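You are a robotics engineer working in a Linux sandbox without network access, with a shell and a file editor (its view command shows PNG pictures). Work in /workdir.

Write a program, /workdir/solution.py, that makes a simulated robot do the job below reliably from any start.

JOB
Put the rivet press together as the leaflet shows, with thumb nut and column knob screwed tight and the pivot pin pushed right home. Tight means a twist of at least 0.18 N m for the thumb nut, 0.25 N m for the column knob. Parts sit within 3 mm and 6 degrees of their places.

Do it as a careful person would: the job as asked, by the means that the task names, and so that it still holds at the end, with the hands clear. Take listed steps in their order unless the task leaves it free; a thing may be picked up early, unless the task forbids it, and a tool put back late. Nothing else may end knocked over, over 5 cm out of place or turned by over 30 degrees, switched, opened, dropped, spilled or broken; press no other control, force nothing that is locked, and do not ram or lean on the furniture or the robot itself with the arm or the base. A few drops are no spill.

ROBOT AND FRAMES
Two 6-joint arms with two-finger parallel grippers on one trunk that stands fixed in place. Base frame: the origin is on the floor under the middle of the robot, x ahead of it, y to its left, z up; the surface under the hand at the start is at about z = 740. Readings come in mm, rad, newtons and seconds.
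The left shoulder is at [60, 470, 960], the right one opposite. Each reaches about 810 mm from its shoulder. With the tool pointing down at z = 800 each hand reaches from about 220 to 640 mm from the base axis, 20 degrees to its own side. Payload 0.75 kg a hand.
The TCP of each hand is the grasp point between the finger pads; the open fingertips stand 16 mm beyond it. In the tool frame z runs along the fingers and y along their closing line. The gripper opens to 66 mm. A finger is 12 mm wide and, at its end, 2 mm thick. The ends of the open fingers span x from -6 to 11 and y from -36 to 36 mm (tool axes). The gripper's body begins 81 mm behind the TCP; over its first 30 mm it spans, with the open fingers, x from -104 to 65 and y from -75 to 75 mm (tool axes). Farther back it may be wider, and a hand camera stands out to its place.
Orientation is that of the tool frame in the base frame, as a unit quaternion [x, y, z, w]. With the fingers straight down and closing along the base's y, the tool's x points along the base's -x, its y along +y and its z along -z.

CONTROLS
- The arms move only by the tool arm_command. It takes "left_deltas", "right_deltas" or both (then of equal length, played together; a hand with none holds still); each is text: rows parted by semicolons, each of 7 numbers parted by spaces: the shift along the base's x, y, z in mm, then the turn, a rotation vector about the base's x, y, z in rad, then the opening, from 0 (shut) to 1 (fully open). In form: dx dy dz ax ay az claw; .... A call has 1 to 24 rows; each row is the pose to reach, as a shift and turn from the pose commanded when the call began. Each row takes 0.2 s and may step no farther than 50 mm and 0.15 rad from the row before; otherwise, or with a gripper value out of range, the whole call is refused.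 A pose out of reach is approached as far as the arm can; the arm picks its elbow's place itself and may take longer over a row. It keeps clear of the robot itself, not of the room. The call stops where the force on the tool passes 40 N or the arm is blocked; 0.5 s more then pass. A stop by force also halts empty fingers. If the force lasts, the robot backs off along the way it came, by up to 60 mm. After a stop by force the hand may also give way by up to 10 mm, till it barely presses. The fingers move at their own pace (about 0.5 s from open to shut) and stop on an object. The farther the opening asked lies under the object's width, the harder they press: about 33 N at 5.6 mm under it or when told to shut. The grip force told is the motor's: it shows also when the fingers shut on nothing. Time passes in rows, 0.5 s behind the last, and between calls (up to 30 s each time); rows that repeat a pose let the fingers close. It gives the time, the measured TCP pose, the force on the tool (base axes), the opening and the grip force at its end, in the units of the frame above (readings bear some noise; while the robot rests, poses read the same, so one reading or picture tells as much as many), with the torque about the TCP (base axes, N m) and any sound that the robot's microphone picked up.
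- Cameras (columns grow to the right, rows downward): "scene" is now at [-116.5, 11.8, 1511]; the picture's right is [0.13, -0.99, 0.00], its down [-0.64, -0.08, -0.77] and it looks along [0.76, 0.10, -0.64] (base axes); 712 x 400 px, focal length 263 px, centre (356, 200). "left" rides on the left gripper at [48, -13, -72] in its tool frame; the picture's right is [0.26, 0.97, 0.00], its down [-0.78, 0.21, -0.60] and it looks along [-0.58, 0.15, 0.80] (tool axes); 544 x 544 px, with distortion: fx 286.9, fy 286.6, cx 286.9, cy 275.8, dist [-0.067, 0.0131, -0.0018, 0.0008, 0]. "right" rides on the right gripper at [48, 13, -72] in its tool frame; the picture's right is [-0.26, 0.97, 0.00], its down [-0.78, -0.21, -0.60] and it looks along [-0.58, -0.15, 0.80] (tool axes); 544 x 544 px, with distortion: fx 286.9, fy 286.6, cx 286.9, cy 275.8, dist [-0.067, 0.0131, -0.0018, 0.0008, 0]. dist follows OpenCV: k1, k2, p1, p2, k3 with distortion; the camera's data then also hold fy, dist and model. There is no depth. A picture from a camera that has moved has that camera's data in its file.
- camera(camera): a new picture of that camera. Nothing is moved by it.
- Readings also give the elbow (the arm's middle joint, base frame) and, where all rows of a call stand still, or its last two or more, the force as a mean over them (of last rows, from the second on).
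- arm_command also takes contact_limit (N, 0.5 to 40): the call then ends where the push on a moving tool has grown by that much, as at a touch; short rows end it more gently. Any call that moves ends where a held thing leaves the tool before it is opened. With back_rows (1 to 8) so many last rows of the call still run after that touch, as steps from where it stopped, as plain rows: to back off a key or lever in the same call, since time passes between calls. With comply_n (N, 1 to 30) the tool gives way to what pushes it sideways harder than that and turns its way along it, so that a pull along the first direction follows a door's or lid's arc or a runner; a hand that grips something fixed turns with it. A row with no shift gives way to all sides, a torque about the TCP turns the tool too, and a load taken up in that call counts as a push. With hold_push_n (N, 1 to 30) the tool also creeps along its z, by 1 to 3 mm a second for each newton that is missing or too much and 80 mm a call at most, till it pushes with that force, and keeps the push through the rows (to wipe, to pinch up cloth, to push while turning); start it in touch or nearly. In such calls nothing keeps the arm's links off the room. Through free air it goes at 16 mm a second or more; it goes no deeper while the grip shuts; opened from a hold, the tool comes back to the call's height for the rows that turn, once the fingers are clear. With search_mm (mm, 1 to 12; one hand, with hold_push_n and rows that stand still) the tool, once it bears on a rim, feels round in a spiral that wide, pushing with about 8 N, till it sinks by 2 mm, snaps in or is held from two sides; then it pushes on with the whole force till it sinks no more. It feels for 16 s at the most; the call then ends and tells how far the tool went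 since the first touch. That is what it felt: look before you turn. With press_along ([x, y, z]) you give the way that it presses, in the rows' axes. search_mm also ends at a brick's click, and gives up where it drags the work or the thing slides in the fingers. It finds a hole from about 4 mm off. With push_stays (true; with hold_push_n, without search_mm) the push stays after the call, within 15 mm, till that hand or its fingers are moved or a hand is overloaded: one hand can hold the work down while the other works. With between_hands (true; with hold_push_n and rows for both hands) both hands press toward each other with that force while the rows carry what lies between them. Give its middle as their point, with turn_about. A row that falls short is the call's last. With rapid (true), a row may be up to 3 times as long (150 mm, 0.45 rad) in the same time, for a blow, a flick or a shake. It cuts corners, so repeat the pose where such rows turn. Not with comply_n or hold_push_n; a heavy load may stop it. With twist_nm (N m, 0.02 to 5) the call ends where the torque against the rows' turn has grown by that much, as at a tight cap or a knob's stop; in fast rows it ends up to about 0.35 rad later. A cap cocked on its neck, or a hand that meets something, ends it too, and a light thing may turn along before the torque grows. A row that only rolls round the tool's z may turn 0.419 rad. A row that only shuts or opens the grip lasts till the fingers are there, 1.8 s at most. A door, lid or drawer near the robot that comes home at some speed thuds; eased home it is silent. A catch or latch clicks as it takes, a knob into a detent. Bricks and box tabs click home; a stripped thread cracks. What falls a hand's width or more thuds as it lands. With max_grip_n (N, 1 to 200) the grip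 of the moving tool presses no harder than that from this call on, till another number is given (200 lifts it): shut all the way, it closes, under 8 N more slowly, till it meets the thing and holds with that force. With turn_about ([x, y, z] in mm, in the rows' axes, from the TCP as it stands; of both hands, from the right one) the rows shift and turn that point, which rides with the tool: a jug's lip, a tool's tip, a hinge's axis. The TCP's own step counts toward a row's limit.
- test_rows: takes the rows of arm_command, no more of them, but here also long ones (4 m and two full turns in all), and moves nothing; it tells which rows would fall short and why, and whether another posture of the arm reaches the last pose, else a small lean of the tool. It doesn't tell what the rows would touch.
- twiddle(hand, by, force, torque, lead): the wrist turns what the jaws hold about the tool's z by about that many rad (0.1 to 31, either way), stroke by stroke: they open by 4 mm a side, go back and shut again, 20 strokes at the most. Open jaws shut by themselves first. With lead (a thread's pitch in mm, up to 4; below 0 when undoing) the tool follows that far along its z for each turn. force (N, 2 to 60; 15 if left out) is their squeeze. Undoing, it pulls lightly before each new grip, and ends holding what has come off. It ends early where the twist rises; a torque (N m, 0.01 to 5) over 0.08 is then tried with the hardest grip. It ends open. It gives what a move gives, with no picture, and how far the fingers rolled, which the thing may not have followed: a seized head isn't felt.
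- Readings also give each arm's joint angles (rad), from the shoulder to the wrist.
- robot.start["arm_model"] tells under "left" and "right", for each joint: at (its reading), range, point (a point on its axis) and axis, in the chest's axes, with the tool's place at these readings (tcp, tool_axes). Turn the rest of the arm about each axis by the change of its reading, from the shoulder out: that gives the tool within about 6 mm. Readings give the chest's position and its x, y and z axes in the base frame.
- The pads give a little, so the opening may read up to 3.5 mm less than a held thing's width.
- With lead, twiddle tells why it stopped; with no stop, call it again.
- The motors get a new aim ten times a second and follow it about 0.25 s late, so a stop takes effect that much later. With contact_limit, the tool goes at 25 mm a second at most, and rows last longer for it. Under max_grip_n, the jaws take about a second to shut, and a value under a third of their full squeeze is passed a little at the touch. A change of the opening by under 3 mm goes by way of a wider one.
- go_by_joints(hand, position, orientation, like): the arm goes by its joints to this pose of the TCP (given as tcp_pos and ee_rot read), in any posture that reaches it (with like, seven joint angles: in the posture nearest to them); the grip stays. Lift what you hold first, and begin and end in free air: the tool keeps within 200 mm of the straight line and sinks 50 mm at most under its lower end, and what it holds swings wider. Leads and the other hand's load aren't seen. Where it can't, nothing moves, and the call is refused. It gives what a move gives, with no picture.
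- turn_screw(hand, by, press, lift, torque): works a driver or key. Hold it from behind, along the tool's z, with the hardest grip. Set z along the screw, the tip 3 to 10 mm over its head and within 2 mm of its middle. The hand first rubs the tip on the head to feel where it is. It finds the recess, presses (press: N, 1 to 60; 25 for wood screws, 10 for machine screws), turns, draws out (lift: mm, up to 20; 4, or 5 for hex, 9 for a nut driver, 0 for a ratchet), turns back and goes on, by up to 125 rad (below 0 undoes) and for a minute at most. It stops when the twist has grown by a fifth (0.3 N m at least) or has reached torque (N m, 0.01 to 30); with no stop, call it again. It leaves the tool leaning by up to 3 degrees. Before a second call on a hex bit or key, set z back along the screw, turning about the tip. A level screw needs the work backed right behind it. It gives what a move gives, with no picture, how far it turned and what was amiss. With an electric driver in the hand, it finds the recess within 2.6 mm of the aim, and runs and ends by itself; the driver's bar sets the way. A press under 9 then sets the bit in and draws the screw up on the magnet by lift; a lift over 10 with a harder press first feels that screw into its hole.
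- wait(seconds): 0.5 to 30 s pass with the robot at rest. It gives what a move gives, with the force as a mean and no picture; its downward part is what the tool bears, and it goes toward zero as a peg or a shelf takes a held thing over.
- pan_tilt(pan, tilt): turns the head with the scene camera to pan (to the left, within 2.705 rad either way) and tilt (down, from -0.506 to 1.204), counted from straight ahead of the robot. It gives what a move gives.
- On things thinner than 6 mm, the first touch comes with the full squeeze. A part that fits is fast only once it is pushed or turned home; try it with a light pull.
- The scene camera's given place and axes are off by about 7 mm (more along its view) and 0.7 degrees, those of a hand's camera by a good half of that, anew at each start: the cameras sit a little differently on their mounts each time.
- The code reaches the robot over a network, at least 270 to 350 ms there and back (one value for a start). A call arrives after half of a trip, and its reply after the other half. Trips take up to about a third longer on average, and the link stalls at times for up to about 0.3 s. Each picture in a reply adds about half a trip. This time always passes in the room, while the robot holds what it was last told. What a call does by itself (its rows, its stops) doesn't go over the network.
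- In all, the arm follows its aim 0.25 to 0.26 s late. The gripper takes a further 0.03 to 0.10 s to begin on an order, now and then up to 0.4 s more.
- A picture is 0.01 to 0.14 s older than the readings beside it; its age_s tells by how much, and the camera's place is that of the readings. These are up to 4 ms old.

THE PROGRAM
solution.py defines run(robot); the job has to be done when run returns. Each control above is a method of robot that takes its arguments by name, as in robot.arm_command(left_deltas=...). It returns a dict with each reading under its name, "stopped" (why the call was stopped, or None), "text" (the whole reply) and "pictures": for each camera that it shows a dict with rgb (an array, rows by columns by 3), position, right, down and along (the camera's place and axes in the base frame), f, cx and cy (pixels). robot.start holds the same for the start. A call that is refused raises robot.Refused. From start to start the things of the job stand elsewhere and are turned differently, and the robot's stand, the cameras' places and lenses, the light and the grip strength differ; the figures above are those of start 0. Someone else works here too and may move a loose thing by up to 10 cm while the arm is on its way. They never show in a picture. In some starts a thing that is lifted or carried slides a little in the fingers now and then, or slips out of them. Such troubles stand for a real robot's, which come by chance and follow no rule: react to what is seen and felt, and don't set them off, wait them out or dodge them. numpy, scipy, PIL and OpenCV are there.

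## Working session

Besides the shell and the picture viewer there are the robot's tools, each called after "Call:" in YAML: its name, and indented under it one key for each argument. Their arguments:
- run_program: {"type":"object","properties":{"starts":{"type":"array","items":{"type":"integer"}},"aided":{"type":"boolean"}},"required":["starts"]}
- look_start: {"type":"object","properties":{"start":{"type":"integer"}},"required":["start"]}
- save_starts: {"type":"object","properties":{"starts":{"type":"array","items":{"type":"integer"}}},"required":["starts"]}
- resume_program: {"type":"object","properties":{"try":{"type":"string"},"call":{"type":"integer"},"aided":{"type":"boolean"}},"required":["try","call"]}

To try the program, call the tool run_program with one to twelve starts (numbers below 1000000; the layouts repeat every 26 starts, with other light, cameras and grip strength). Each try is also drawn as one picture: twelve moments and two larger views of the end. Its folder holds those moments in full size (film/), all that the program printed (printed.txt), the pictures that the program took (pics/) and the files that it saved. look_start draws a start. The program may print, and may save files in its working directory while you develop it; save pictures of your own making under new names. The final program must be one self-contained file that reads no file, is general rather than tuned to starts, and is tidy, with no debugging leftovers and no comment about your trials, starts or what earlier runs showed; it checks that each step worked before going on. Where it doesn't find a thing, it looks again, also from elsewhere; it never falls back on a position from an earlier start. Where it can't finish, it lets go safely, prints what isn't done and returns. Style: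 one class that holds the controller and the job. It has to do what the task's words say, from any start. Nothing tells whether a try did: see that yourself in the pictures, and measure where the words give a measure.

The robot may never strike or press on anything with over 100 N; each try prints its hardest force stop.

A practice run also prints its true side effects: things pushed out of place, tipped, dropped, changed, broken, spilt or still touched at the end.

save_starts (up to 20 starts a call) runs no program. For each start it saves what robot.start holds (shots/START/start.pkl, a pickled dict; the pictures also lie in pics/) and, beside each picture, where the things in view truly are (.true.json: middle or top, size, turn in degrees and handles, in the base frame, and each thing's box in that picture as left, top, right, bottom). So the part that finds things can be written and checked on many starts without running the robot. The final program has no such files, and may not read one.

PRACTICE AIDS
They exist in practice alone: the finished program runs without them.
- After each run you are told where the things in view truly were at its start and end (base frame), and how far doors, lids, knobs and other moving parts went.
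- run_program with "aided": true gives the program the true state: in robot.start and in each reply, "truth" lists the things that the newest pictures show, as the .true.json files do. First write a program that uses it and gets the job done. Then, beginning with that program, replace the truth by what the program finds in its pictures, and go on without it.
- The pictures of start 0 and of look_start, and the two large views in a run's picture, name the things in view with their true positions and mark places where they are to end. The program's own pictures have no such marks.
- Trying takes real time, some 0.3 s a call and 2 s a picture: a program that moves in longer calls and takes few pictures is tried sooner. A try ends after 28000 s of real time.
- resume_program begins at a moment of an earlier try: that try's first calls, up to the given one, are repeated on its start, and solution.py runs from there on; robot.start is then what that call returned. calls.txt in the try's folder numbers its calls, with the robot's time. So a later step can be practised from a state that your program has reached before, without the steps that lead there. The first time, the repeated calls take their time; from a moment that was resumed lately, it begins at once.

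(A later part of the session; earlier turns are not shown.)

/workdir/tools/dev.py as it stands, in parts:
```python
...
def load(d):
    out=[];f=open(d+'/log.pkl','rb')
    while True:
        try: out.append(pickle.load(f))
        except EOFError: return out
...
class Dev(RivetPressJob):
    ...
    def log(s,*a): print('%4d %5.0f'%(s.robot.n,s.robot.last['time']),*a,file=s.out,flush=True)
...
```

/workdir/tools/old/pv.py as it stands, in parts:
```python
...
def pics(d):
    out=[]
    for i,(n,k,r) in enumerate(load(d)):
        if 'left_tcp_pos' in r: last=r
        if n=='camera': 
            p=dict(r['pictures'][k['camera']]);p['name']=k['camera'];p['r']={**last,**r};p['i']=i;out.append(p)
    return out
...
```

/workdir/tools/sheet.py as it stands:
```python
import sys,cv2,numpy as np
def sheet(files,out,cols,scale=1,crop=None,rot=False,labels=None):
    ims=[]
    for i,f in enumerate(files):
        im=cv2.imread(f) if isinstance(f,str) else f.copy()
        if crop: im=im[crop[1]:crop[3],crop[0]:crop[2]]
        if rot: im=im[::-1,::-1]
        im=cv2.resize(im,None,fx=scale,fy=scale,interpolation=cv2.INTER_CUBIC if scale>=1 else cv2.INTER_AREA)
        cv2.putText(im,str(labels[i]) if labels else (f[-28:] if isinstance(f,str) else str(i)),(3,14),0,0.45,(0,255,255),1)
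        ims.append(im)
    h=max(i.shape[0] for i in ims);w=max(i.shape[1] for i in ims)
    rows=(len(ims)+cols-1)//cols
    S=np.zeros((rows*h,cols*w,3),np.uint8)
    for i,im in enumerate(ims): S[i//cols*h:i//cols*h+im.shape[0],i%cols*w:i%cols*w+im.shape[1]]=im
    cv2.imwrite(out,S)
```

Call:
run_program:
  starts: [26,27,28,29,30,31,32,33,34,35,36,37]
  aided: true

```text
start 26: the program ran to its end; ended at 88 s after 41 calls; force stops 0; side effects: none; picture: runs/042_start26/film.png
truly, at the start (base frame, mm): press foot middle [558.0, 46.0, 805.0], turned -87.0 degrees; brass die middle [551.0, 183.0, 763.0], turned -145.0 degrees; edge guide middle [412.0, 189.0, 755.0], turned 169.0 degrees; column spacer middle [681.0, 329.0, 758.0], turned 10.0 degrees; press head middle [443.0, -82.0, 792.0], turned -112.0 degrees; return spring middle [715.0, -203.0, 753.0], turned -27.0 degrees; press ram middle [611.0, -353.0, 785.0], turned -24.0 degrees; press lever middle [539.0, -287.0, 785.0], turned -87.0 degrees; pivot pin middle [469.0, -205.0, 765.0], turned 165.0 degrees; thumb nut middle [523.0, 348.0, 767.0], turned -97.0 degrees; column knob middle [557.0, 286.0, 764.0], turned 172.0 degrees; ram board middle [535.0, -212.0, 759.0], turned -87.0 degrees; die board middle [543.0, 280.0, 750.0], turned -90.0 degrees
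truly, at the end (base frame, mm): press foot middle [558.0, 46.0, 805.0], turned -87.0 degrees; brass die middle [551.0, 183.0, 763.0], turned -145.0 degrees; edge guide middle [412.0, 189.0, 755.0], turned 169.0 degrees; column spacer middle [681.0, 329.0, 758.0], turned 10.0 degrees; press head middle [443.0, -82.0, 792.0], turned -112.0 degrees; return spring middle [715.0, -203.0, 753.0], turned -27.0 degrees; press ram middle [611.0, -353.0, 785.0], turned -24.0 degrees; press lever middle [539.0, -287.0, 785.0], turned -87.0 degrees; pivot pin middle [469.0, -205.0, 765.0], turned 165.0 degrees; thumb nut middle [523.0, 348.0, 767.0], turned -97.0 degrees; column knob middle [557.0, 286.0, 764.0], turned 172.0 degrees; die board middle [543.0, 280.0, 750.0], turned -90.0 degrees; ram board middle [535.0, -212.0, 759.0], turned -87.0 degrees

start 27: the program ran to its end; ended at 84 s after 41 calls; force stops 0; side effects: none; picture: runs/042_start27/film.png
truly, at the start (base frame, mm): press foot middle [569.0, 80.0, 805.0], turned 155.0 degrees; brass die middle [450.0, 354.0, 763.0], turned -60.0 degrees; edge guide middle [384.0, 425.0, 761.0], turned 5.0 degrees; column spacer middle [394.0, 213.0, 772.0], turned -93.0 degrees; press head middle [363.0, -103.0, 758.0], turned -179.0 degrees; return spring middle [356.0, 140.0, 753.0], turned -16.0 degrees; press ram middle [632.0, -380.0, 785.0], turned -123.0 degrees; press lever middle [543.0, -245.0, 785.0], turned -90.0 degrees; pivot pin middle [478.0, -159.0, 765.0], turned 158.0 degrees; thumb nut middle [517.0, 306.0, 767.0], turned 77.0 degrees; column knob middle [678.0, 343.0, 758.0], turned 95.0 degrees; ram board middle [543.0, -170.0, 759.0], turned -90.0 degrees; die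 board middle [536.0, 340.0, 750.0], turned -90.0 degrees
truly, at the end (base frame, mm): press foot middle [569.0, 80.0, 805.0], turned 155.0 degrees; brass die middle [450.0, 354.0, 763.0], turned -60.0 degrees; edge guide middle [384.0, 425.0, 761.0], turned 5.0 degrees; column spacer middle [394.0, 213.0, 772.0], turned -93.0 degrees; press head middle [363.0, -103.0, 758.0], turned -179.0 degrees; return spring middle [356.0, 140.0, 753.0], turned -16.0 degrees; press ram middle [632.0, -380.0, 785.0], turned -123.0 degrees; press lever middle [543.0, -245.0, 785.0], turned -90.0 degrees; pivot pin middle [478.0, -159.0, 765.0], turned 158.0 degrees; thumb nut middle [517.0, 306.0, 767.0], turned 77.0 degrees; column knob middle [678.0, 343.0, 758.0], turned 95.0 degrees; die board middle [536.0, 340.0, 750.0], turned -90.0 degrees; ram board middle [543.0, -170.0, 759.0], turned -90.0 degrees

start 28: the program ran to its end; ended at 84 s after 41 calls; force stops 0; side effects: none; picture: runs/042_start28/film.png
truly, at the start (base frame, mm): press foot middle [473.0, -70.0, 805.0], turned -70.0 degrees; brass die middle [493.0, 76.0, 763.0], turned 78.0 degrees; edge guide middle [413.0, 253.0, 763.0], turned 37.0 degrees; column spacer middle [564.0, 135.0, 781.0], turned 79.0 degrees; press head middle [545.0, -235.0, 793.0], turned -90.0 degrees; return spring middle [676.0, -240.0, 753.0], turned 166.0 degrees; press ram middle [433.0, -187.0, 785.0], turned 3.0 degrees; press lever middle [543.0, -395.0, 785.0], turned -90.0 degrees; pivot pin middle [478.0, -309.0, 765.0], turned 160.0 degrees; thumb nut middle [508.0, 159.0, 767.0], turned -170.0 degrees; column knob middle [664.0, 123.0, 755.0], turned 120.0 degrees; navy mesh sample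 middle [259.0, 655.0, 757.0]; beige mesh sample middle [538.0, 659.0, 756.0]; ram board middle [543.0, -320.0, 759.0], turned -90.0 degrees
truly, at the end (base frame, mm): press foot middle [473.0, -70.0, 805.0], turned -70.0 degrees; brass die middle [493.0, 76.0, 763.0], turned 78.0 degrees; edge guide middle [413.0, 253.0, 763.0], turned 37.0 degrees; column spacer middle [564.0, 135.0, 781.0], turned 79.0 degrees; press head middle [545.0, -235.0, 793.0], turned -90.0 degrees; return spring middle [676.0, -240.0, 753.0], turned 166.0 degrees; press ram middle [433.0, -187.0, 785.0], turned 3.0 degrees; press lever middle [543.0, -395.0, 785.0], turned -90.0 degrees; pivot pin middle [478.0, -309.0, 765.0], turned 160.0 degrees; thumb nut middle [508.0, 159.0, 767.0], turned -170.0 degrees; column knob middle [664.0, 123.0, 755.0], turned 120.0 degrees; ram board middle [543.0, -320.0, 759.0], turned -90.0 degrees; navy mesh sample middle [259.0, 655.0, 757.0]; die board middle [530.0, 179.0, 750.0], turned -90.0 degrees; beige mesh sample middle [538.0, 659.0, 756.0]

start 29: the program ran to its end; ended at 85 s after 41 calls; force stops 0; side effects: none; picture: runs/042_start29/film.png
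truly, at the start (base frame, mm): press foot middle [569.0, 11.0, 805.0], turned -85.0 degrees; brass die middle [397.0, 121.0, 754.0], turned 65.0 degrees; edge guide middle [402.0, 335.0, 756.0], turned 47.0 degrees; column spacer middle [700.0, 259.0, 772.0], turned -13.0 degrees; press head middle [604.0, -200.0, 793.0], turned -95.0 degrees; return spring middle [482.0, -113.0, 753.0], turned -16.0 degrees; press ram middle [422.0, -62.0, 785.0], turned 74.0 degrees; press lever middle [543.0, -357.0, 785.0], turned -87.0 degrees; pivot pin middle [473.0, -275.0, 765.0], turned 165.0 degrees; thumb nut middle [507.0, 132.0, 767.0], turned 176.0 degrees; column knob middle [673.0, 134.0, 758.0], turned -137.0 degrees; ram board middle [538.0, -282.0, 759.0], turned -87.0 degrees; die board middle [543.0, 230.0, 750.0], turned -90.0 degrees
truly, at the end (base frame, mm): press foot middle [569.0, 11.0, 805.0], turned -85.0 degrees; brass die middle [397.0, 121.0, 754.0], turned 65.0 degrees; edge guide middle [402.0, 335.0, 756.0], turned 47.0 degrees; column spacer middle [700.0, 259.0, 772.0], turned -13.0 degrees; press head middle [604.0, -200.0, 793.0], turned -95.0 degrees; return spring middle [482.0, -113.0, 753.0], turned -16.0 degrees; press ram middle [422.0, -62.0, 785.0], turned 74.0 degrees; press lever middle [543.0, -357.0, 785.0], turned -87.0 degrees; pivot pin middle [473.0, -275.0, 765.0], turned 165.0 degrees; thumb nut middle [507.0, 132.0, 767.0], turned 176.0 degrees; column knob middle [673.0, 134.0, 758.0], turned -137.0 degrees; ram board middle [538.0, -282.0, 759.0], turned -87.0 degrees; die board middle [543.0, 230.0, 750.0], turned -90.0 degrees; navy mesh sample middle [259.0, 705.0, 757.0]

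start 30: the program ran to its end; ended at 85 s after 41 calls; force stops 0; side effects: none; picture: runs/042_start30/film.png
truly, at the start (base frame, mm): press foot middle [502.0, 128.0, 805.0], turned 125.0 degrees; brass die middle [560.0, 354.0, 763.0], turned 125.0 degrees; edge guide middle [475.0, 360.0, 756.0], turned -90.0 degrees; column spacer middle [626.0, 500.0, 781.0], turned -113.0 degrees; press head middle [677.0, 141.0, 784.0], turned 5.0 degrees; return spring middle [648.0, -41.0, 762.0], turned -8.0 degrees; press ram middle [397.0, -34.0, 785.0], turned 82.0 degrees; press lever middle [593.0, -195.0, 785.0], turned -90.0 degrees; pivot pin middle [528.0, -109.0, 765.0], turned 156.0 degrees; thumb nut middle [635.0, 362.0, 767.0], turned 168.0 degrees; column knob middle [667.0, 273.0, 764.0], turned -85.0 degrees; die board middle [593.0, 380.0, 750.0], turned -90.0 degrees; ram board middle [593.0, -120.0, 759.0], turned -90.0 degrees
truly, at the end (base frame, mm): press foot middle [502.0, 128.0, 805.0], turned 125.0 degrees; brass die middle [560.0, 354.0, 763.0], turned 125.0 degrees; edge guide middle [475.0, 360.0, 756.0], turned -90.0 degrees; column spacer middle [626.0, 500.0, 781.0], turned -113.0 degrees; press head middle [677.0, 141.0, 784.0], turned 5.0 degrees; return spring middle [648.0, -41.0, 762.0], turned -8.0 degrees; press ram middle [397.0, -34.0, 785.0], turned 82.0 degrees; press lever middle [593.0, -195.0, 785.0], turned -90.0 degrees; pivot pin middle [528.0, -109.0, 765.0], turned 156.0 degrees; thumb nut middle [635.0, 362.0, 767.0], turned 168.0 degrees; column knob middle [667.0, 273.0, 764.0], turned -85.0 degrees; die board middle [593.0, 380.0, 750.0], turned -90.0 degrees

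start 31: the program ran to its end; ended at 87 s after 41 calls; force stops 0; side effects: none; picture: runs/042_start31/film.png
truly, at the start (base frame, mm): press foot middle [443.0, -4.0, 805.0], turned -4.0 degrees; brass die middle [684.0, 323.0, 754.0], turned -135.0 degrees; edge guide middle [525.0, 367.0, 763.0], turned -106.0 degrees; column spacer middle [554.0, 262.0, 781.0], turned -126.0 degrees; press head middle [551.0, -165.0, 793.0], turned -93.0 degrees; return spring middle [610.0, -313.0, 762.0], turned 9.0 degrees; press ram middle [400.0, -171.0, 785.0], turned -167.0 degrees; press lever middle [549.0, -360.0, 785.0], turned -89.0 degrees; pivot pin middle [482.0, -275.0, 765.0], turned 163.0 degrees; thumb nut middle [616.0, 6.0, 758.0], turned 104.0 degrees; column knob middle [625.0, 90.0, 759.0], turned 23.0 degrees; die board middle [543.0, 230.0, 750.0], turned -90.0 degrees; ram board middle [548.0, -285.0, 759.0], turned -89.0 degrees
truly, at the end (base frame, mm): press foot middle [443.0, -4.0, 805.0], turned -4.0 degrees; brass die middle [684.0, 323.0, 754.0], turned -135.0 degrees; edge guide middle [525.0, 367.0, 763.0], turned -106.0 degrees; column spacer middle [554.0, 262.0, 781.0], turned -126.0 degrees; press head middle [551.0, -165.0, 793.0], turned -93.0 degrees; return spring middle [610.0, -313.0, 762.0], turned 9.0 degrees; press ram middle [400.0, -171.0, 785.0], turned -167.0 degrees; press lever middle [549.0, -360.0, 785.0], turned -89.0 degrees; pivot pin middle [482.0, -275.0, 765.0], turned 163.0 degrees; thumb nut middle [616.0, 6.0, 758.0], turned 104.0 degrees; column knob middle [625.0, 90.0, 759.0], turned 23.0 degrees; ram board middle [548.0, -285.0, 759.0], turned -89.0 degrees; die board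 middle [543.0, 230.0, 750.0], turned -90.0 degrees; navy mesh sample middle [259.0, 705.0, 757.0]

start 32: the program ran to its end; ended at 84 s after 41 calls; force stops 0; side effects: none; picture: runs/042_start32/film.png
truly, at the start (base frame, mm): press foot middle [598.0, 55.0, 805.0], turned -88.0 degrees; brass die middle [440.0, 40.0, 754.0], turned -23.0 degrees; edge guide middle [474.0, 483.0, 762.0], turned 89.0 degrees; column spacer middle [671.0, 230.0, 776.0], turned 109.0 degrees; press head middle [550.0, -55.0, 793.0], turned 100.0 degrees; return spring middle [582.0, -344.0, 753.0], turned 170.0 degrees; press ram middle [535.0, -364.0, 785.0], turned -163.0 degrees; press lever middle [543.0, -245.0, 785.0], turned -90.0 degrees; pivot pin middle [478.0, -159.0, 765.0], turned 162.0 degrees; thumb nut middle [546.0, 316.0, 767.0], turned -130.0 degrees; column knob middle [588.0, 208.0, 764.0], turned 14.0 degrees; ram board middle [543.0, -170.0, 759.0], turned -90.0 degrees; die board middle [543.0, 330.0, 750.0], turned -90.0 degrees
truly, at the end (base frame, mm): press foot middle [598.0, 55.0, 805.0], turned -88.0 degrees; brass die middle [440.0, 40.0, 754.0], turned -23.0 degrees; edge guide middle [474.0, 483.0, 762.0], turned 89.0 degrees; column spacer middle [671.0, 230.0, 776.0], turned 109.0 degrees; press head middle [550.0, -55.0, 793.0], turned 100.0 degrees; return spring middle [582.0, -344.0, 753.0], turned 170.0 degrees; press ram middle [535.0, -364.0, 785.0], turned -163.0 degrees; press lever middle [543.0, -245.0, 785.0], turned -90.0 degrees; pivot pin middle [478.0, -159.0, 765.0], turned 162.0 degrees; thumb nut middle [546.0, 316.0, 767.0], turned -130.0 degrees; column knob middle [588.0, 208.0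, 764.0], turned 14.0 degrees; die board middle [543.0, 330.0, 750.0], turned -90.0 degrees; ram board middle [543.0, -170.0, 759.0], turned -90.0 degrees

start 33: the program ran to its end; ended at 82 s after 41 calls; force stops 0; side effects: none; picture: runs/042_start33/film.png
truly, at the start (base frame, mm): press foot middle [578.0, -91.0, 805.0], turned -98.0 degrees; brass die middle [400.0, -53.0, 754.0], turned -69.0 degrees; edge guide middle [556.0, 191.0, 765.0], turned 91.0 degrees; column spacer middle [619.0, 266.0, 781.0], turned 8.0 degrees; press head middle [579.0, -206.0, 793.0], turned -94.0 degrees; return spring middle [629.0, -304.0, 762.0], turned 161.0 degrees; press ram middle [404.0, -145.0, 785.0], turned -46.0 degrees; press lever middle [537.0, -395.0, 785.0], turned -90.0 degrees; pivot pin middle [472.0, -309.0, 765.0], turned 163.0 degrees; thumb nut middle [613.0, 19.0, 758.0], turned -74.0 degrees; column knob middle [642.0, 134.0, 764.0], turned 79.0 degrees; navy mesh sample middle [259.0, 655.0, 757.0]; beige mesh sample middle [538.0, 659.0, 756.0]; ram board middle [537.0, -320.0, 759.0], turned -90.0 degrees
truly, at the end (base frame, mm): press foot middle [578.0, -91.0, 805.0], turned -98.0 degrees; brass die middle [400.0, -53.0, 754.0], turned -69.0 degrees; edge guide middle [556.0, 191.0, 765.0], turned 91.0 degrees; column spacer middle [619.0, 266.0, 781.0], turned 8.0 degrees; press head middle [579.0, -206.0, 793.0], turned -94.0 degrees; return spring middle [629.0, -304.0, 762.0], turned 161.0 degrees; press ram middle [404.0, -145.0, 785.0], turned -46.0 degrees; press lever middle [537.0, -395.0, 785.0], turned -90.0 degrees; pivot pin middle [472.0, -309.0, 765.0], turned 163.0 degrees; thumb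 nut middle [613.0, 19.0, 758.0], turned -74.0 degrees; column knob middle [642.0, 134.0, 764.0], turned 79.0 degrees; ram board middle [537.0, -320.0, 759.0], turned -90.0 degrees; navy mesh sample middle [259.0, 655.0, 757.0]; die board middle [543.0, 180.0, 750.0], turned -90.0 degrees; beige mesh sample middle [538.0, 659.0, 756.0]

start 34: the program ran to its end; ended at 85 s after 41 calls; force stops 0; side effects: none; picture: runs/042_start34/film.png
truly, at the start (base frame, mm): press foot middle [580.0, -76.0, 805.0], turned -94.0 degrees; brass die middle [458.0, 339.0, 754.0], turned 145.0 degrees; edge guide middle [443.0, 228.0, 766.0], turned -141.0 degrees; column spacer middle [597.0, 359.0, 758.0], turned 63.0 degrees; press head middle [453.0, -169.0, 784.0], turned -90.0 degrees; return spring middle [445.0, -121.0, 753.0], turned 59.0 degrees; press ram middle [492.0, -249.0, 794.0], turned 130.0 degrees; press lever middle [534.0, -404.0, 785.0], turned -93.0 degrees; pivot pin middle [474.0, -314.0, 765.0], turned 156.0 degrees; thumb nut middle [510.0, 26.0, 758.0], turned 134.0 degrees; column knob middle [590.0, 27.0, 755.0], turned 89.0 degrees; navy mesh sample middle [259.0, 655.0, 757.0]; beige mesh sample middle [538.0, 659.0, 756.0]; ram board middle [539.0, -329.0, 759.0], turned -93.0 degrees
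truly, at the end (base frame, mm): press foot middle [580.0, -76.0, 805.0], turned -94.0 degrees; brass die middle [458.0, 339.0, 754.0], turned 145.0 degrees; edge guide middle [443.0, 228.0, 766.0], turned -141.0 degrees; column spacer middle [597.0, 359.0, 758.0], turned 63.0 degrees; press head middle [453.0, -169.0, 784.0], turned -90.0 degrees; return spring middle [445.0, -121.0, 753.0], turned 59.0 degrees; press ram middle [492.0, -249.0, 794.0], turned 130.0 degrees; press lever middle [534.0, -404.0, 785.0], turned -93.0 degrees; pivot pin middle [474.0, -314.0, 765.0], turned 156.0 degrees; thumb nut middle [510.0, 26.0, 758.0], turned 134.0 degrees; column knob middle [590.0, 27.0, 755.0], turned 89.0 degrees; ram board middle [539.0, -329.0, 759.0], turned -93.0 degrees; navy mesh sample middle [259.0, 655.0, 757.0]; die board middle [543.0, 180.0, 750.0], turned -90.0 degrees; beige mesh sample middle [538.0, 659.0, 756.0]

start 35: the program ran to its end; ended at 86 s after 41 calls; force stops 0; side effects: none; picture: runs/042_start35/film.png
truly, at the start (base frame, mm): press foot middle [425.0, -41.0, 805.0], turned 86.0 degrees; brass die middle [528.0, 136.0, 763.0], turned -122.0 degrees; edge guide middle [419.0, 222.0, 762.0], turned -55.0 degrees; column spacer middle [566.0, 411.0, 772.0], turned 104.0 degrees; press head middle [371.0, -302.0, 784.0], turned -151.0 degrees; return spring middle [612.0, -58.0, 753.0], turned 75.0 degrees; press ram middle [672.0, -319.0, 785.0], turned 137.0 degrees; press lever middle [543.0, -345.0, 785.0], turned -90.0 degrees; pivot pin middle [478.0, -259.0, 765.0], turned 156.0 degrees; thumb nut middle [560.0, 231.0, 767.0], turned -15.0 degrees; column knob middle [614.0, 128.0,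 764.0], turned 127.0 degrees; ram board middle [543.0, -270.0, 759.0], turned -90.0 degrees; die board middle [543.0, 230.0, 750.0], turned -90.0 degrees
truly, at the end (base frame, mm): press foot middle [425.0, -41.0, 805.0], turned 86.0 degrees; brass die middle [528.0, 136.0, 763.0], turned -122.0 degrees; edge guide middle [419.0, 222.0, 762.0], turned -55.0 degrees; column spacer middle [566.0, 411.0, 772.0], turned 104.0 degrees; press head middle [371.0, -302.0, 784.0], turned -151.0 degrees; return spring middle [612.0, -58.0, 753.0], turned 75.0 degrees; press ram middle [672.0, -319.0, 785.0], turned 137.0 degrees; press lever middle [543.0, -345.0, 785.0], turned -90.0 degrees; pivot pin middle [478.0, -259.0, 765.0], turned 156.0 degrees; thumb nut middle [560.0, 231.0, 767.0], turned -15.0 degrees; column knob middle [614.0, 128.0, 764.0], turned 127.0 degrees; ram board middle [543.0, -270.0, 759.0], turned -90.0 degrees; die board middle [543.0, 230.0, 750.0], turned -90.0 degrees; navy mesh sample middle [259.0, 705.0, 757.0]

start 36: the program ran to its end; ended at 85 s after 41 calls; force stops 0; side effects: none; picture: runs/042_start36/film.png
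truly, at the start (base frame, mm): press foot middle [392.0, 72.0, 805.0], turned -117.0 degrees; brass die middle [408.0, 409.0, 754.0], turned 76.0 degrees; edge guide middle [383.0, 278.0, 756.0], turned -150.0 degrees; column spacer middle [467.0, 459.0, 781.0], turned -45.0 degrees; press head middle [607.0, 81.0, 784.0], turned -12.0 degrees; return spring middle [543.0, -99.0, 762.0], turned 127.0 degrees; press ram middle [496.0, -362.0, 785.0], turned -4.0 degrees; press lever middle [543.0, -245.0, 785.0], turned -90.0 degrees; pivot pin middle [478.0, -159.0, 765.0], turned 156.0 degrees; thumb nut middle [512.0, 250.0, 767.0], turned 138.0 degrees; column knob middle [569.0, 365.0, 764.0], turned 52.0 degrees; die board middle [554.0, 352.0, 750.0], turned -91.0 degrees; ram board middle [543.0, -170.0, 759.0], turned -90.0 degrees
truly, at the end (base frame, mm): press foot middle [392.0, 72.0, 805.0], turned -117.0 degrees; brass die middle [408.0, 409.0, 754.0], turned 76.0 degrees; edge guide middle [383.0, 278.0, 756.0], turned -150.0 degrees; column spacer middle [467.0, 459.0, 781.0], turned -45.0 degrees; press head middle [607.0, 81.0, 784.0], turned -12.0 degrees; return spring middle [543.0, -99.0, 762.0], turned 127.0 degrees; press ram middle [496.0, -362.0, 785.0], turned -4.0 degrees; press lever middle [543.0, -245.0, 785.0], turned -90.0 degrees; pivot pin middle [478.0, -159.0, 765.0], turned 156.0 degrees; thumb nut middle [512.0, 250.0, 767.0], turned 138.0 degrees; column knob middle [569.0, 365.0, 764.0], turned 52.0 degrees; die board middle [554.0, 352.0, 750.0], turned -91.0 degrees; ram board middle [543.0, -170.0, 759.0], turned -90.0 degrees

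start 37: the program ran to its end; ended at 86 s after 41 calls; force stops 0; side effects: none; picture: runs/042_start37/film.png
truly, at the start (base frame, mm): press foot middle [583.0, 70.0, 805.0], turned -4.0 degrees; brass die middle [387.0, 441.0, 754.0], turned -68.0 degrees; edge guide middle [534.0, 329.0, 765.0], turned -140.0 degrees; column spacer middle [429.0, 151.0, 772.0], turned 98.0 degrees; press head middle [354.0, -34.0, 784.0], turned 11.0 degrees; return spring middle [342.0, -141.0, 753.0], turned 171.0 degrees; press ram middle [622.0, -98.0, 794.0], turned 127.0 degrees; press lever middle [543.0, -245.0, 785.0], turned -90.0 degrees; pivot pin middle [478.0, -159.0, 765.0], turned 158.0 degrees; thumb nut middle [607.0, 233.0, 767.0], turned 170.0 degrees; column knob middle [671.0, 308.0, 755.0], turned 40.0 degrees; ram board middle [543.0, -170.0, 759.0], turned -90.0 degrees; die board middle [530.0, 330.0, 750.0], turned -86.0 degrees
truly, at the end (base frame, mm): press foot middle [583.0, 70.0, 805.0], turned -4.0 degrees; brass die middle [387.0, 441.0, 754.0], turned -68.0 degrees; edge guide middle [534.0, 329.0, 765.0], turned -140.0 degrees; column spacer middle [429.0, 151.0, 772.0], turned 98.0 degrees; press head middle [354.0, -34.0, 784.0], turned 11.0 degrees; return spring middle [342.0, -141.0, 753.0], turned 171.0 degrees; press ram middle [622.0, -98.0, 794.0], turned 127.0 degrees; press lever middle [543.0, -245.0, 785.0], turned -90.0 degrees; pivot pin middle [478.0, -159.0, 765.0], turned 158.0 degrees; thumb nut middle [607.0, 233.0, 767.0], turned 170.0 degrees; column knob middle [671.0, 308.0, 755.0], turned 40.0 degrees; die board middle [530.0, 330.0, 750.0], turned -86.0 degrees; ram board middle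 [543.0, -170.0, 759.0], turned -90.0 degrees
```

```bash
awk 'NR%3==1' /tmp/mon.txt; cd /workdir; cat runs/042*/out.txt | grep -v 'take over' | head; for d in runs/042*; do stat -c '%w %y' $d/log.pkl | awk '{print substr($2,1,8),substr($5,1,8)}'; done | tr '\n' ';'
```

```text
20:02:13 354 3633 0.25 1
20:02:43 345 3641 0.15 1
20:03:13 341 3645 0.09 1
20:03:43 567 3419 0.05 9
20:04:13 786 3200 0.10 17
20:04:43 990 2996 0.12 25
20:05:13 985 3001 0.13 25
20:05:43 795 3191 0.08 19
20:06:13 573 3413 0.05 9
20:06:43 370 3616 0.03 2
20:04:38 20:06:33;20:04:03 20:05:53;20:04:38 20:06:28;20:04:35 20:06:25;20:03:31 20:05:31;20:04:02 20:05:56;20:04:35 20:06:25;20:03:32 20:05:26;20:04:04 20:05:57;20:04:04 20:05:58;20:03:32 20:05:33;20:03:31 20:05:32;
```

Call:
run_program:
  starts: [38,39,40,41,42,43,44,45,46,48,49,50]
  aided: true

```text
start 38: the program ran to its end; ended at 87 s after 41 calls; force stops 0; side effects: none; picture: runs/043_start38/film.png
truly, at the start (base frame, mm): press foot middle [557.0, -23.0, 805.0], turned -92.0 degrees; brass die middle [601.0, 90.0, 754.0], turned -20.0 degrees; edge guide middle [380.0, 162.0, 756.0], turned 5.0 degrees; column spacer middle [401.0, 4.0, 772.0], turned 142.0 degrees; press head middle [563.0, -159.0, 793.0], turned 104.0 degrees; return spring middle [371.0, -184.0, 753.0], turned -33.0 degrees; press ram middle [419.0, -81.0, 785.0], turned 148.0 degrees; press lever middle [536.0, -351.0, 785.0], turned -91.0 degrees; pivot pin middle [472.0, -264.0, 765.0], turned 162.0 degrees; thumb nut middle [512.0, 109.0, 767.0], turned -139.0 degrees; column knob middle [575.0, 241.0, 764.0], turned 81.0 degrees; ram board middle [537.0, -276.0, 759.0], turned -91.0 degrees; die board middle [543.0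, 230.0, 750.0], turned -90.0 degrees
truly, at the end (base frame, mm): press foot middle [557.0, -23.0, 805.0], turned -92.0 degrees; brass die middle [601.0, 90.0, 754.0], turned -20.0 degrees; edge guide middle [380.0, 162.0, 756.0], turned 5.0 degrees; column spacer middle [401.0, 4.0, 772.0], turned 142.0 degrees; press head middle [563.0, -159.0, 793.0], turned 104.0 degrees; return spring middle [371.0, -184.0, 753.0], turned -33.0 degrees; press ram middle [419.0, -81.0, 785.0], turned 148.0 degrees; press lever middle [536.0, -351.0, 785.0], turned -91.0 degrees; pivot pin middle [472.0, -264.0, 765.0], turned 162.0 degrees; thumb nut middle [512.0, 109.0, 767.0], turned -139.0 degrees; column knob middle [575.0, 241.0, 764.0], turned 81.0 degrees; ram board middle [537.0, -276.0, 759.0], turned -91.0 degrees; die board middle [543.0, 230.0, 750.0], turned -90.0 degrees; navy mesh sample middle [259.0, 705.0, 757.0]

start 39: the program ran to its end; ended at 85 s after 41 calls; force stops 0; side effects: none; picture: runs/043_start39/film.png
truly, at the start (base frame, mm): press foot middle [426.0, -37.0, 805.0], turned -77.0 degrees; brass die middle [541.0, 138.0, 763.0], turned -162.0 degrees; edge guide middle [559.0, 342.0, 765.0], turned 12.0 degrees; column spacer middle [385.0, 141.0, 758.0], turned 172.0 degrees; press head middle [584.0, -183.0, 793.0], turned -70.0 degrees; return spring middle [395.0, -265.0, 753.0], turned -178.0 degrees; press ram middle [699.0, -351.0, 785.0], turned 169.0 degrees; press lever middle [543.0, -345.0, 785.0], turned -90.0 degrees; pivot pin middle [478.0, -259.0, 765.0], turned 161.0 degrees; thumb nut middle [524.0, 77.0, 758.0], turned 33.0 degrees; column knob middle [630.0, 216.0, 764.0], turned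 103.0 degrees; navy mesh sample middle [259.0, 705.0, 757.0]; beige mesh sample middle [538.0, 709.0, 756.0]; ram board middle [543.0, -270.0, 759.0], turned -90.0 degrees
truly, at the end (base frame, mm): press foot middle [426.0, -37.0, 805.0], turned -77.0 degrees; brass die middle [541.0, 138.0, 763.0], turned -162.0 degrees; edge guide middle [559.0, 342.0, 765.0], turned 12.0 degrees; column spacer middle [385.0, 141.0, 758.0], turned 172.0 degrees; press head middle [584.0, -183.0, 793.0], turned -70.0 degrees; return spring middle [395.0, -265.0, 753.0], turned -178.0 degrees; press ram middle [699.0, -351.0, 785.0], turned 169.0 degrees; press lever middle [543.0, -345.0, 785.0], turned -90.0 degrees; pivot pin middle [478.0, -259.0, 765.0], turned 161.0 degrees; thumb nut middle [524.0, 77.0, 758.0], turned 33.0 degrees; column knob middle [630.0, 216.0, 764.0], turned 103.0 degrees; ram board middle [543.0, -270.0, 759.0], turned -90.0 degrees; die board middle [543.0, 230.0, 750.0], turned -90.0 degrees; navy mesh sample middle [259.0, 705.0, 757.0]

start 40: the program ran to its end; ended at 88 s after 41 calls; force stops 0; side effects: none; picture: runs/043_start40/film.png
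truly, at the start (base frame, mm): press foot middle [475.0, 62.0, 805.0], turned -80.0 degrees; brass die middle [526.0, 461.0, 754.0], turned 4.0 degrees; edge guide middle [508.0, 353.0, 771.0], turned -37.0 degrees; column spacer middle [626.0, 111.0, 772.0], turned -46.0 degrees; press head middle [324.0, -111.0, 784.0], turned 29.0 degrees; return spring middle [554.0, -51.0, 753.0], turned -105.0 degrees; press ram middle [483.0, -334.0, 794.0], turned -78.0 degrees; press lever middle [543.0, -295.0, 785.0], turned -90.0 degrees; pivot pin middle [478.0, -209.0, 765.0], turned 154.0 degrees; thumb nut middle [599.0, 315.0, 767.0], turned -115.0 degrees; column knob middle [637.0, 195.0, 764.0], turned 17.0 degrees; ram board middle [543.0, -220.0, 759.0], turned -90.0 degrees; die board middle [543.0, 280.0, 750.0], turned -90.0 degrees
truly, at the end (base frame, mm): press foot middle [475.0, 62.0, 805.0], turned -80.0 degrees; brass die middle [526.0, 461.0, 754.0], turned 4.0 degrees; edge guide middle [508.0, 353.0, 771.0], turned -37.0 degrees; column spacer middle [626.0, 111.0, 772.0], turned -46.0 degrees; press head middle [324.0, -111.0, 784.0], turned 29.0 degrees; return spring middle [554.0, -51.0, 753.0], turned -105.0 degrees; press ram middle [483.0, -334.0, 794.0], turned -78.0 degrees; press lever middle [543.0, -295.0, 785.0], turned -90.0 degrees; pivot pin middle [478.0, -209.0, 765.0], turned 154.0 degrees; thumb nut middle [599.0, 315.0, 767.0], turned -115.0 degrees; column knob middle [637.0, 195.0, 764.0], turned 17.0 degrees; die board middle [543.0, 280.0, 750.0], turned -90.0 degrees; ram board middle [543.0, -220.0, 759.0], turned -90.0 degrees

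start 41: the program ran to its end; ended at 88 s after 41 calls; force stops 0; side effects: none; picture: runs/043_start41/film.png
truly, at the start (base frame, mm): press foot middle [566.0, 66.0, 805.0], turned -115.0 degrees; brass die middle [549.0, 514.0, 754.0], turned -158.0 degrees; edge guide middle [593.0, 208.0, 765.0], turned 158.0 degrees; column spacer middle [476.0, 316.0, 781.0], turned 100.0 degrees; press head middle [520.0, -89.0, 793.0], turned -99.0 degrees; return spring middle [698.0, -222.0, 753.0], turned -91.0 degrees; press ram middle [552.0, -344.0, 785.0], turned -83.0 degrees; press lever middle [543.0, -245.0, 785.0], turned -90.0 degrees; pivot pin middle [478.0, -159.0, 765.0], turned 159.0 degrees; thumb nut middle [545.0, 389.0, 767.0], turned -163.0 degrees; column knob middle [675.0, 363.0, 755.0], turned 170.0 degrees; ram board middle [543.0, -170.0, 759.0], turned -90.0 degrees; die board middle [543.0, 330.0, 750.0], turned -90.0 degrees
truly, at the end (base frame, mm): press foot middle [566.0, 66.0, 805.0], turned -115.0 degrees; brass die middle [549.0, 514.0, 754.0], turned -158.0 degrees; edge guide middle [593.0, 208.0, 765.0], turned 158.0 degrees; column spacer middle [476.0, 316.0, 781.0], turned 100.0 degrees; press head middle [520.0, -89.0, 793.0], turned -99.0 degrees; return spring middle [698.0, -222.0, 753.0], turned -91.0 degrees; press ram middle [552.0, -344.0, 785.0], turned -83.0 degrees; press lever middle [543.0, -245.0, 785.0], turned -90.0 degrees; pivot pin middle [478.0, -159.0, 765.0], turned 159.0 degrees; thumb nut middle [545.0, 389.0, 767.0], turned -163.0 degrees; column knob middle [675.0, 363.0, 755.0], turned 170.0 degrees; die board middle [543.0, 330.0, 750.0], turned -90.0 degrees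; ram board middle [543.0, -170.0, 759.0], turned -90.0 degrees

start 42: the program ran to its end; ended at 85 s after 41 calls; force stops 0; side effects: none; picture: runs/043_start42/film.png
truly, at the start (base frame, mm): press foot middle [503.0, 45.0, 805.0], turned -88.0 degrees; brass die middle [344.0, 105.0, 754.0], turned -37.0 degrees; edge guide middle [379.0, 226.0, 756.0], turned 35.0 degrees; column spacer middle [500.0, 261.0, 781.0], turned -78.0 degrees; press head middle [534.0, -90.0, 793.0], turned -97.0 degrees; return spring middle [438.0, 151.0, 753.0], turned -6.0 degrees; press ram middle [549.0, -146.0, 794.0], turned 5.0 degrees; press lever middle [512.0, -248.0, 785.0], turned -97.0 degrees; pivot pin middle [459.0, -155.0, 765.0], turned 153.0 degrees; thumb nut middle [583.0, 170.0, 758.0], turned -59.0 degrees; column knob middle [647.0, 154.0, 755.0], turned 48.0 degrees; ram board middle [522.0, -174.0, 759.0], turned -97.0 degrees
truly, at the end (base frame, mm): press foot middle [503.0, 45.0, 805.0], turned -88.0 degrees; brass die middle [344.0, 105.0, 754.0], turned -37.0 degrees; edge guide middle [379.0, 226.0, 756.0], turned 35.0 degrees; column spacer middle [500.0, 261.0, 781.0], turned -78.0 degrees; press head middle [534.0, -90.0, 793.0], turned -97.0 degrees; return spring middle [438.0, 151.0, 753.0], turned -6.0 degrees; press ram middle [549.0, -146.0, 794.0], turned 5.0 degrees; press lever middle [512.0, -248.0, 785.0], turned -97.0 degrees; pivot pin middle [459.0, -155.0, 765.0], turned 153.0 degrees; thumb nut middle [583.0, 170.0, 758.0], turned -59.0 degrees; column knob middle [647.0, 154.0, 755.0], turned 48.0 degrees; die board middle [567.0, 355.0, 750.0], turned -89.0 degrees; ram board middle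 [522.0, -174.0, 759.0], turned -97.0 degrees

start 43: the program ran to its end; ended at 83 s after 41 calls; force stops 0; side effects: none; picture: runs/043_start43/film.png
truly, at the start (base frame, mm): press foot middle [580.0, 40.0, 805.0], turned -91.0 degrees; brass die middle [427.0, 65.0, 754.0], turned -14.0 degrees; edge guide middle [534.0, 230.0, 769.0], turned 83.0 degrees; column spacer middle [700.0, 402.0, 758.0], turned 9.0 degrees; press head middle [609.0, -122.0, 793.0], turned -74.0 degrees; return spring middle [410.0, 0.0, 753.0], turned -63.0 degrees; press ram middle [336.0, -214.0, 785.0], turned -44.0 degrees; press lever middle [546.0, -299.0, 785.0], turned -88.0 degrees; pivot pin middle [477.0, -216.0, 765.0], turned 165.0 degrees; thumb nut middle [561.0, 137.0, 758.0], turned 107.0 degrees; column knob middle [624.0, 296.0, 764.0], turned 48.0 degrees; ram board middle [542.0, -224.0, 759.0], turned -88.0 degrees; die board middle [543.0, 280.0, 750.0], turned -90.0 degrees
truly, at the end (base frame, mm): press foot middle [580.0, 40.0, 805.0], turned -91.0 degrees; brass die middle [427.0, 65.0, 754.0], turned -14.0 degrees; edge guide middle [534.0, 230.0, 769.0], turned 83.0 degrees; column spacer middle [700.0, 402.0, 758.0], turned 9.0 degrees; press head middle [609.0, -122.0, 793.0], turned -74.0 degrees; return spring middle [410.0, 0.0, 753.0], turned -63.0 degrees; press ram middle [336.0, -214.0, 785.0], turned -44.0 degrees; press lever middle [546.0, -299.0, 785.0], turned -88.0 degrees; pivot pin middle [477.0, -216.0, 765.0], turned 165.0 degrees; thumb nut middle [561.0, 137.0, 758.0], turned 107.0 degrees; column knob middle [624.0, 296.0, 764.0], turned 48.0 degrees; die board middle [543.0, 280.0,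 750.0], turned -90.0 degrees; ram board middle [542.0, -224.0, 759.0], turned -88.0 degrees

start 44: the program ran to its end; ended at 84 s after 41 calls; force stops 0; side effects: none; picture: runs/043_start44/film.png
truly, at the start (base frame, mm): press foot middle [554.0, -2.0, 805.0], turned -98.0 degrees; brass die middle [524.0, 346.0, 763.0], turned 176.0 degrees; edge guide middle [499.0, 261.0, 770.0], turned 107.0 degrees; column spacer middle [454.0, 114.0, 781.0], turned 22.0 degrees; press head middle [626.0, -452.0, 784.0], turned 106.0 degrees; return spring middle [528.0, -106.0, 753.0], turned -60.0 degrees; press ram middle [661.0, -122.0, 785.0], turned 148.0 degrees; press lever middle [543.0, -345.0, 785.0], turned -90.0 degrees; pivot pin middle [478.0, -259.0, 765.0], turned 156.0 degrees; thumb nut middle [560.0, 145.0, 767.0], turned -91.0 degrees; column knob middle [594.0, 277.0, 764.0], turned -27.0 degrees; die board middle [543.0, 230.0, 750.0], turned -90.0 degrees; ram board middle [543.0, -270.0, 759.0], turned -90.0 degrees
truly, at the end (base frame, mm): press foot middle [554.0, -2.0, 805.0], turned -98.0 degrees; brass die middle [524.0, 346.0, 763.0], turned 176.0 degrees; edge guide middle [499.0, 261.0, 770.0], turned 107.0 degrees; column spacer middle [454.0, 114.0, 781.0], turned 22.0 degrees; press head middle [626.0, -452.0, 784.0], turned 106.0 degrees; return spring middle [528.0, -106.0, 753.0], turned -60.0 degrees; press ram middle [661.0, -122.0, 785.0], turned 148.0 degrees; press lever middle [543.0, -345.0, 785.0], turned -90.0 degrees; pivot pin middle [478.0, -259.0, 765.0], turned 156.0 degrees; thumb nut middle [560.0, 145.0, 767.0], turned -91.0 degrees; column knob middle [594.0, 277.0, 764.0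], turned -27.0 degrees; ram board middle [543.0, -270.0, 759.0], turned -90.0 degrees; die board middle [543.0, 230.0, 750.0], turned -90.0 degrees; navy mesh sample middle [259.0, 705.0, 757.0]

start 45: the program ran to its end; ended at 86 s after 41 calls; force stops 0; side effects: none; picture: runs/043_start45/film.png
truly, at the start (base frame, mm): press foot middle [540.0, -10.0, 805.0], turned -74.0 degrees; brass die middle [547.0, 144.0, 763.0], turned 1.0 degrees; edge guide middle [394.0, 347.0, 756.0], turned -141.0 degrees; column spacer middle [627.0, 296.0, 781.0], turned -59.0 degrees; press head middle [506.0, -165.0, 793.0], turned 71.0 degrees; return spring middle [513.0, -290.0, 762.0], turned 175.0 degrees; press ram middle [381.0, -247.0, 785.0], turned 46.0 degrees; press lever middle [543.0, -345.0, 785.0], turned -90.0 degrees; pivot pin middle [478.0, -259.0, 765.0], turned 160.0 degrees; thumb nut middle [553.0, 283.0, 767.0], turned 18.0 degrees; column knob middle [663.0, 177.0, 759.0], turned -98.0 degrees; die board middle [532.0, 230.0, 750.0], turned -87.0 degrees; ram board middle [543.0, -270.0, 759.0], turned -90.0 degrees
truly, at the end (base frame, mm): press foot middle [540.0, -10.0, 805.0], turned -74.0 degrees; brass die middle [547.0, 144.0, 763.0], turned 1.0 degrees; edge guide middle [394.0, 347.0, 756.0], turned -141.0 degrees; column spacer middle [627.0, 296.0, 781.0], turned -59.0 degrees; press head middle [506.0, -165.0, 793.0], turned 71.0 degrees; return spring middle [513.0, -290.0, 762.0], turned 175.0 degrees; press ram middle [381.0, -247.0, 785.0], turned 46.0 degrees; press lever middle [543.0, -345.0, 785.0], turned -90.0 degrees; pivot pin middle [478.0, -259.0, 765.0], turned 160.0 degrees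; thumb nut middle [553.0, 283.0, 767.0], turned 18.0 degrees; column knob middle [663.0, 177.0, 759.0], turned -98.0 degrees; ram board middle [543.0, -270.0, 759.0], turned -90.0 degrees; die board middle [532.0, 230.0, 750.0], turned -87.0 degrees; navy mesh sample middle [259.0, 705.0, 757.0]

start 46: the program ran to its end; ended at 86 s after 41 calls; force stops 0; side effects: none; picture: runs/043_start46/film.png
truly, at the start (base frame, mm): press foot middle [403.0, 186.0, 805.0], turned -8.0 degrees; brass die middle [636.0, 491.0, 763.0], turned -97.0 degrees; edge guide middle [548.0, 238.0, 756.0], turned -80.0 degrees; column spacer middle [385.0, 537.0, 758.0], turned -144.0 degrees; press head middle [324.0, -19.0, 784.0], turned -19.0 degrees; return spring middle [579.0, 141.0, 753.0], turned -9.0 degrees; press ram middle [650.0, 143.0, 785.0], turned 76.0 degrees; press lever middle [543.0, -145.0, 785.0], turned -90.0 degrees; pivot pin middle [478.0, -59.0, 765.0], turned 156.0 degrees; thumb nut middle [561.0, 359.0, 767.0], turned 45.0 degrees; column knob middle [663.0, 222.0, 755.0], turned 82.0 degrees; ram board middle [543.0, -70.0, 759.0], turned -90.0 degrees; die board middle [548.0, 453.0, 750.0], turned -85.0 degrees
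truly, at the end (base frame, mm): press foot middle [403.0, 186.0, 805.0], turned -8.0 degrees; brass die middle [636.0, 491.0, 763.0], turned -97.0 degrees; edge guide middle [548.0, 238.0, 756.0], turned -80.0 degrees; column spacer middle [385.0, 537.0, 758.0], turned -144.0 degrees; press head middle [324.0, -19.0, 784.0], turned -19.0 degrees; return spring middle [579.0, 141.0, 753.0], turned -9.0 degrees; press ram middle [650.0, 143.0, 785.0], turned 76.0 degrees; press lever middle [543.0, -145.0, 785.0], turned -90.0 degrees; pivot pin middle [478.0, -59.0, 765.0], turned 156.0 degrees; thumb nut middle [561.0, 359.0, 767.0], turned 45.0 degrees; column knob middle [663.0, 222.0, 755.0], turned 82.0 degrees; die board middle [548.0, 453.0, 750.0], turned -85.0 degrees

start 48: the program ran to its end; ended at 85 s after 41 calls; force stops 0; side effects: none; picture: runs/043_start48/film.png
truly, at the start (base frame, mm): press foot middle [542.0, 86.0, 805.0], turned -83.0 degrees; brass die middle [377.0, 12.0, 754.0], turned 179.0 degrees; edge guide middle [447.0, 363.0, 765.0], turned -87.0 degrees; column spacer middle [326.0, 252.0, 772.0], turned 104.0 degrees; press head middle [521.0, 8.0, 777.0], turned 81.0 degrees; return spring middle [538.0, -289.0, 762.0], turned -157.0 degrees; press ram middle [555.0, -165.0, 794.0], turned 45.0 degrees; press lever middle [524.0, -245.0, 785.0], turned -99.0 degrees; pivot pin middle [474.0, -149.0, 765.0], turned 148.0 degrees; thumb nut middle [565.0, 344.0, 767.0], turned 25.0 degrees; column knob middle [660.0, 252.0, 755.0], turned 7.0 degrees; ram board middle [536.0, -171.0, 759.0], turned -99.0 degrees; die board middle [543.0, 330.0, 750.0], turned -90.0 degrees
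truly, at the end (base frame, mm): press foot middle [542.0, 86.0, 805.0], turned -83.0 degrees; brass die middle [377.0, 12.0, 754.0], turned 179.0 degrees; edge guide middle [447.0, 363.0, 765.0], turned -87.0 degrees; column spacer middle [326.0, 252.0, 772.0], turned 104.0 degrees; press head middle [521.0, 8.0, 777.0], turned 81.0 degrees; return spring middle [538.0, -289.0, 762.0], turned -157.0 degrees; press ram middle [555.0, -165.0, 794.0], turned 45.0 degrees; press lever middle [524.0, -245.0, 785.0], turned -99.0 degrees; pivot pin middle [474.0, -149.0, 765.0], turned 148.0 degrees; thumb nut middle [565.0, 344.0, 767.0], turned 25.0 degrees; column knob middle [660.0, 252.0, 755.0], turned 7.0 degrees; die board middle [543.0, 330.0, 750.0], turned -90.0 degrees; ram board middle [536.0, -171.0, 759.0], turned -99.0 degrees

start 49: the program ran to its end; ended at 90 s after 41 calls; force stops 0; side effects: none; picture: runs/043_start49/film.png
truly, at the start (base frame, mm): press foot middle [571.0, -13.0, 805.0], turned -96.0 degrees; brass die middle [463.0, 99.0, 754.0], turned -26.0 degrees; edge guide middle [641.0, 177.0, 765.0], turned -88.0 degrees; column spacer middle [325.0, 256.0, 772.0], turned 119.0 degrees; press head middle [757.0, -341.0, 784.0], turned -180.0 degrees; return spring middle [500.0, -395.0, 762.0], turned -174.0 degrees; press ram middle [435.0, 21.0, 785.0], turned 4.0 degrees; press lever middle [535.0, -338.0, 785.0], turned -79.0 degrees; pivot pin middle [454.0, -266.0, 765.0], turned 167.0 degrees; thumb nut middle [546.0, 140.0, 767.0], turned 43.0 degrees; column knob middle [559.0, 231.0, 764.0], turned -31.0 degrees; ram board middle [520.0, -265.0, 759.0], turned -79.0 degrees
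truly, at the end (base frame, mm): press foot middle [571.0, -13.0, 805.0], turned -96.0 degrees; brass die middle [463.0, 99.0, 754.0], turned -26.0 degrees; edge guide middle [641.0, 177.0, 765.0], turned -88.0 degrees; column spacer middle [325.0, 256.0, 772.0], turned 119.0 degrees; press head middle [757.0, -341.0, 784.0], turned -180.0 degrees; return spring middle [500.0, -395.0, 762.0], turned -174.0 degrees; press ram middle [435.0, 21.0, 785.0], turned 4.0 degrees; press lever middle [535.0, -338.0, 785.0], turned -79.0 degrees; pivot pin middle [454.0, -266.0, 765.0], turned 167.0 degrees; thumb nut middle [546.0, 140.0, 767.0], turned 43.0 degrees; column knob middle [559.0, 231.0, 764.0], turned -31.0 degrees; ram board middle [520.0, -265.0, 759.0], turned -79.0 degrees; die board middle [545.0, 234.0, 750.0], turned -88.0 degrees; navy mesh sample middle [259.0, 705.0, 757.0]

start 50: the program ran to its end; ended at 89 s after 41 calls; force stops 0; side effects: none; picture: runs/043_start50/film.png
truly, at the start (base frame, mm): press foot middle [467.0, 185.0, 805.0], turned 74.0 degrees; brass die middle [433.0, 545.0, 754.0], turned 137.0 degrees; edge guide middle [394.0, 346.0, 756.0], turned 40.0 degrees; column spacer middle [639.0, 442.0, 781.0], turned 176.0 degrees; press head middle [545.0, 15.0, 793.0], turned -90.0 degrees; return spring middle [395.0, -96.0, 753.0], turned -144.0 degrees; press ram middle [612.0, 108.0, 785.0], turned -109.0 degrees; press lever middle [543.0, -145.0, 785.0], turned -90.0 degrees; pivot pin middle [478.0, -59.0, 765.0], turned 160.0 degrees; thumb nut middle [524.0, 248.0, 758.0], turned -91.0 degrees; column knob middle [615.0, 348.0, 764.0], turned -127.0 degrees; ram board middle [543.0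, -70.0, 759.0], turned -90.0 degrees; die board middle [543.0, 430.0, 750.0], turned -90.0 degrees
truly, at the end (base frame, mm): press foot middle [467.0, 185.0, 805.0], turned 74.0 degrees; brass die middle [433.0, 545.0, 754.0], turned 137.0 degrees; edge guide middle [394.0, 346.0, 756.0], turned 40.0 degrees; column spacer middle [639.0, 442.0, 781.0], turned 176.0 degrees; press head middle [545.0, 15.0, 793.0], turned -90.0 degrees; return spring middle [395.0, -96.0, 753.0], turned -144.0 degrees; press ram middle [612.0, 108.0, 785.0], turned -109.0 degrees; press lever middle [543.0, -145.0, 785.0], turned -90.0 degrees; pivot pin middle [478.0, -59.0, 765.0], turned 160.0 degrees; thumb nut middle [524.0, 248.0, 758.0], turned -91.0 degrees; column knob middle [615.0, 348.0, 764.0], turned -127.0 degrees; die board middle [543.0, 430.0, 750.0], turned -90.0 degrees
```

```bash
cd /workdir
python3 - <<'E'
import sys;sys.path[:0]=['/workdir/tools']
from dev import *
ims=[];labs=[]
for d in sorted(glob.glob('runs/04[23]_start*')):
    L=load(d);pics=[r['pictures'][k['camera']] for n,k,r in L if n=='camera']
    ims.append(pics[4]['rgb'][:,:,::-1]);labs.append(d[-2:])
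sheet(ims,'v/a.png',6,scale=.6,rot=True,labels=labs)
E
```

```text
(no output)
```

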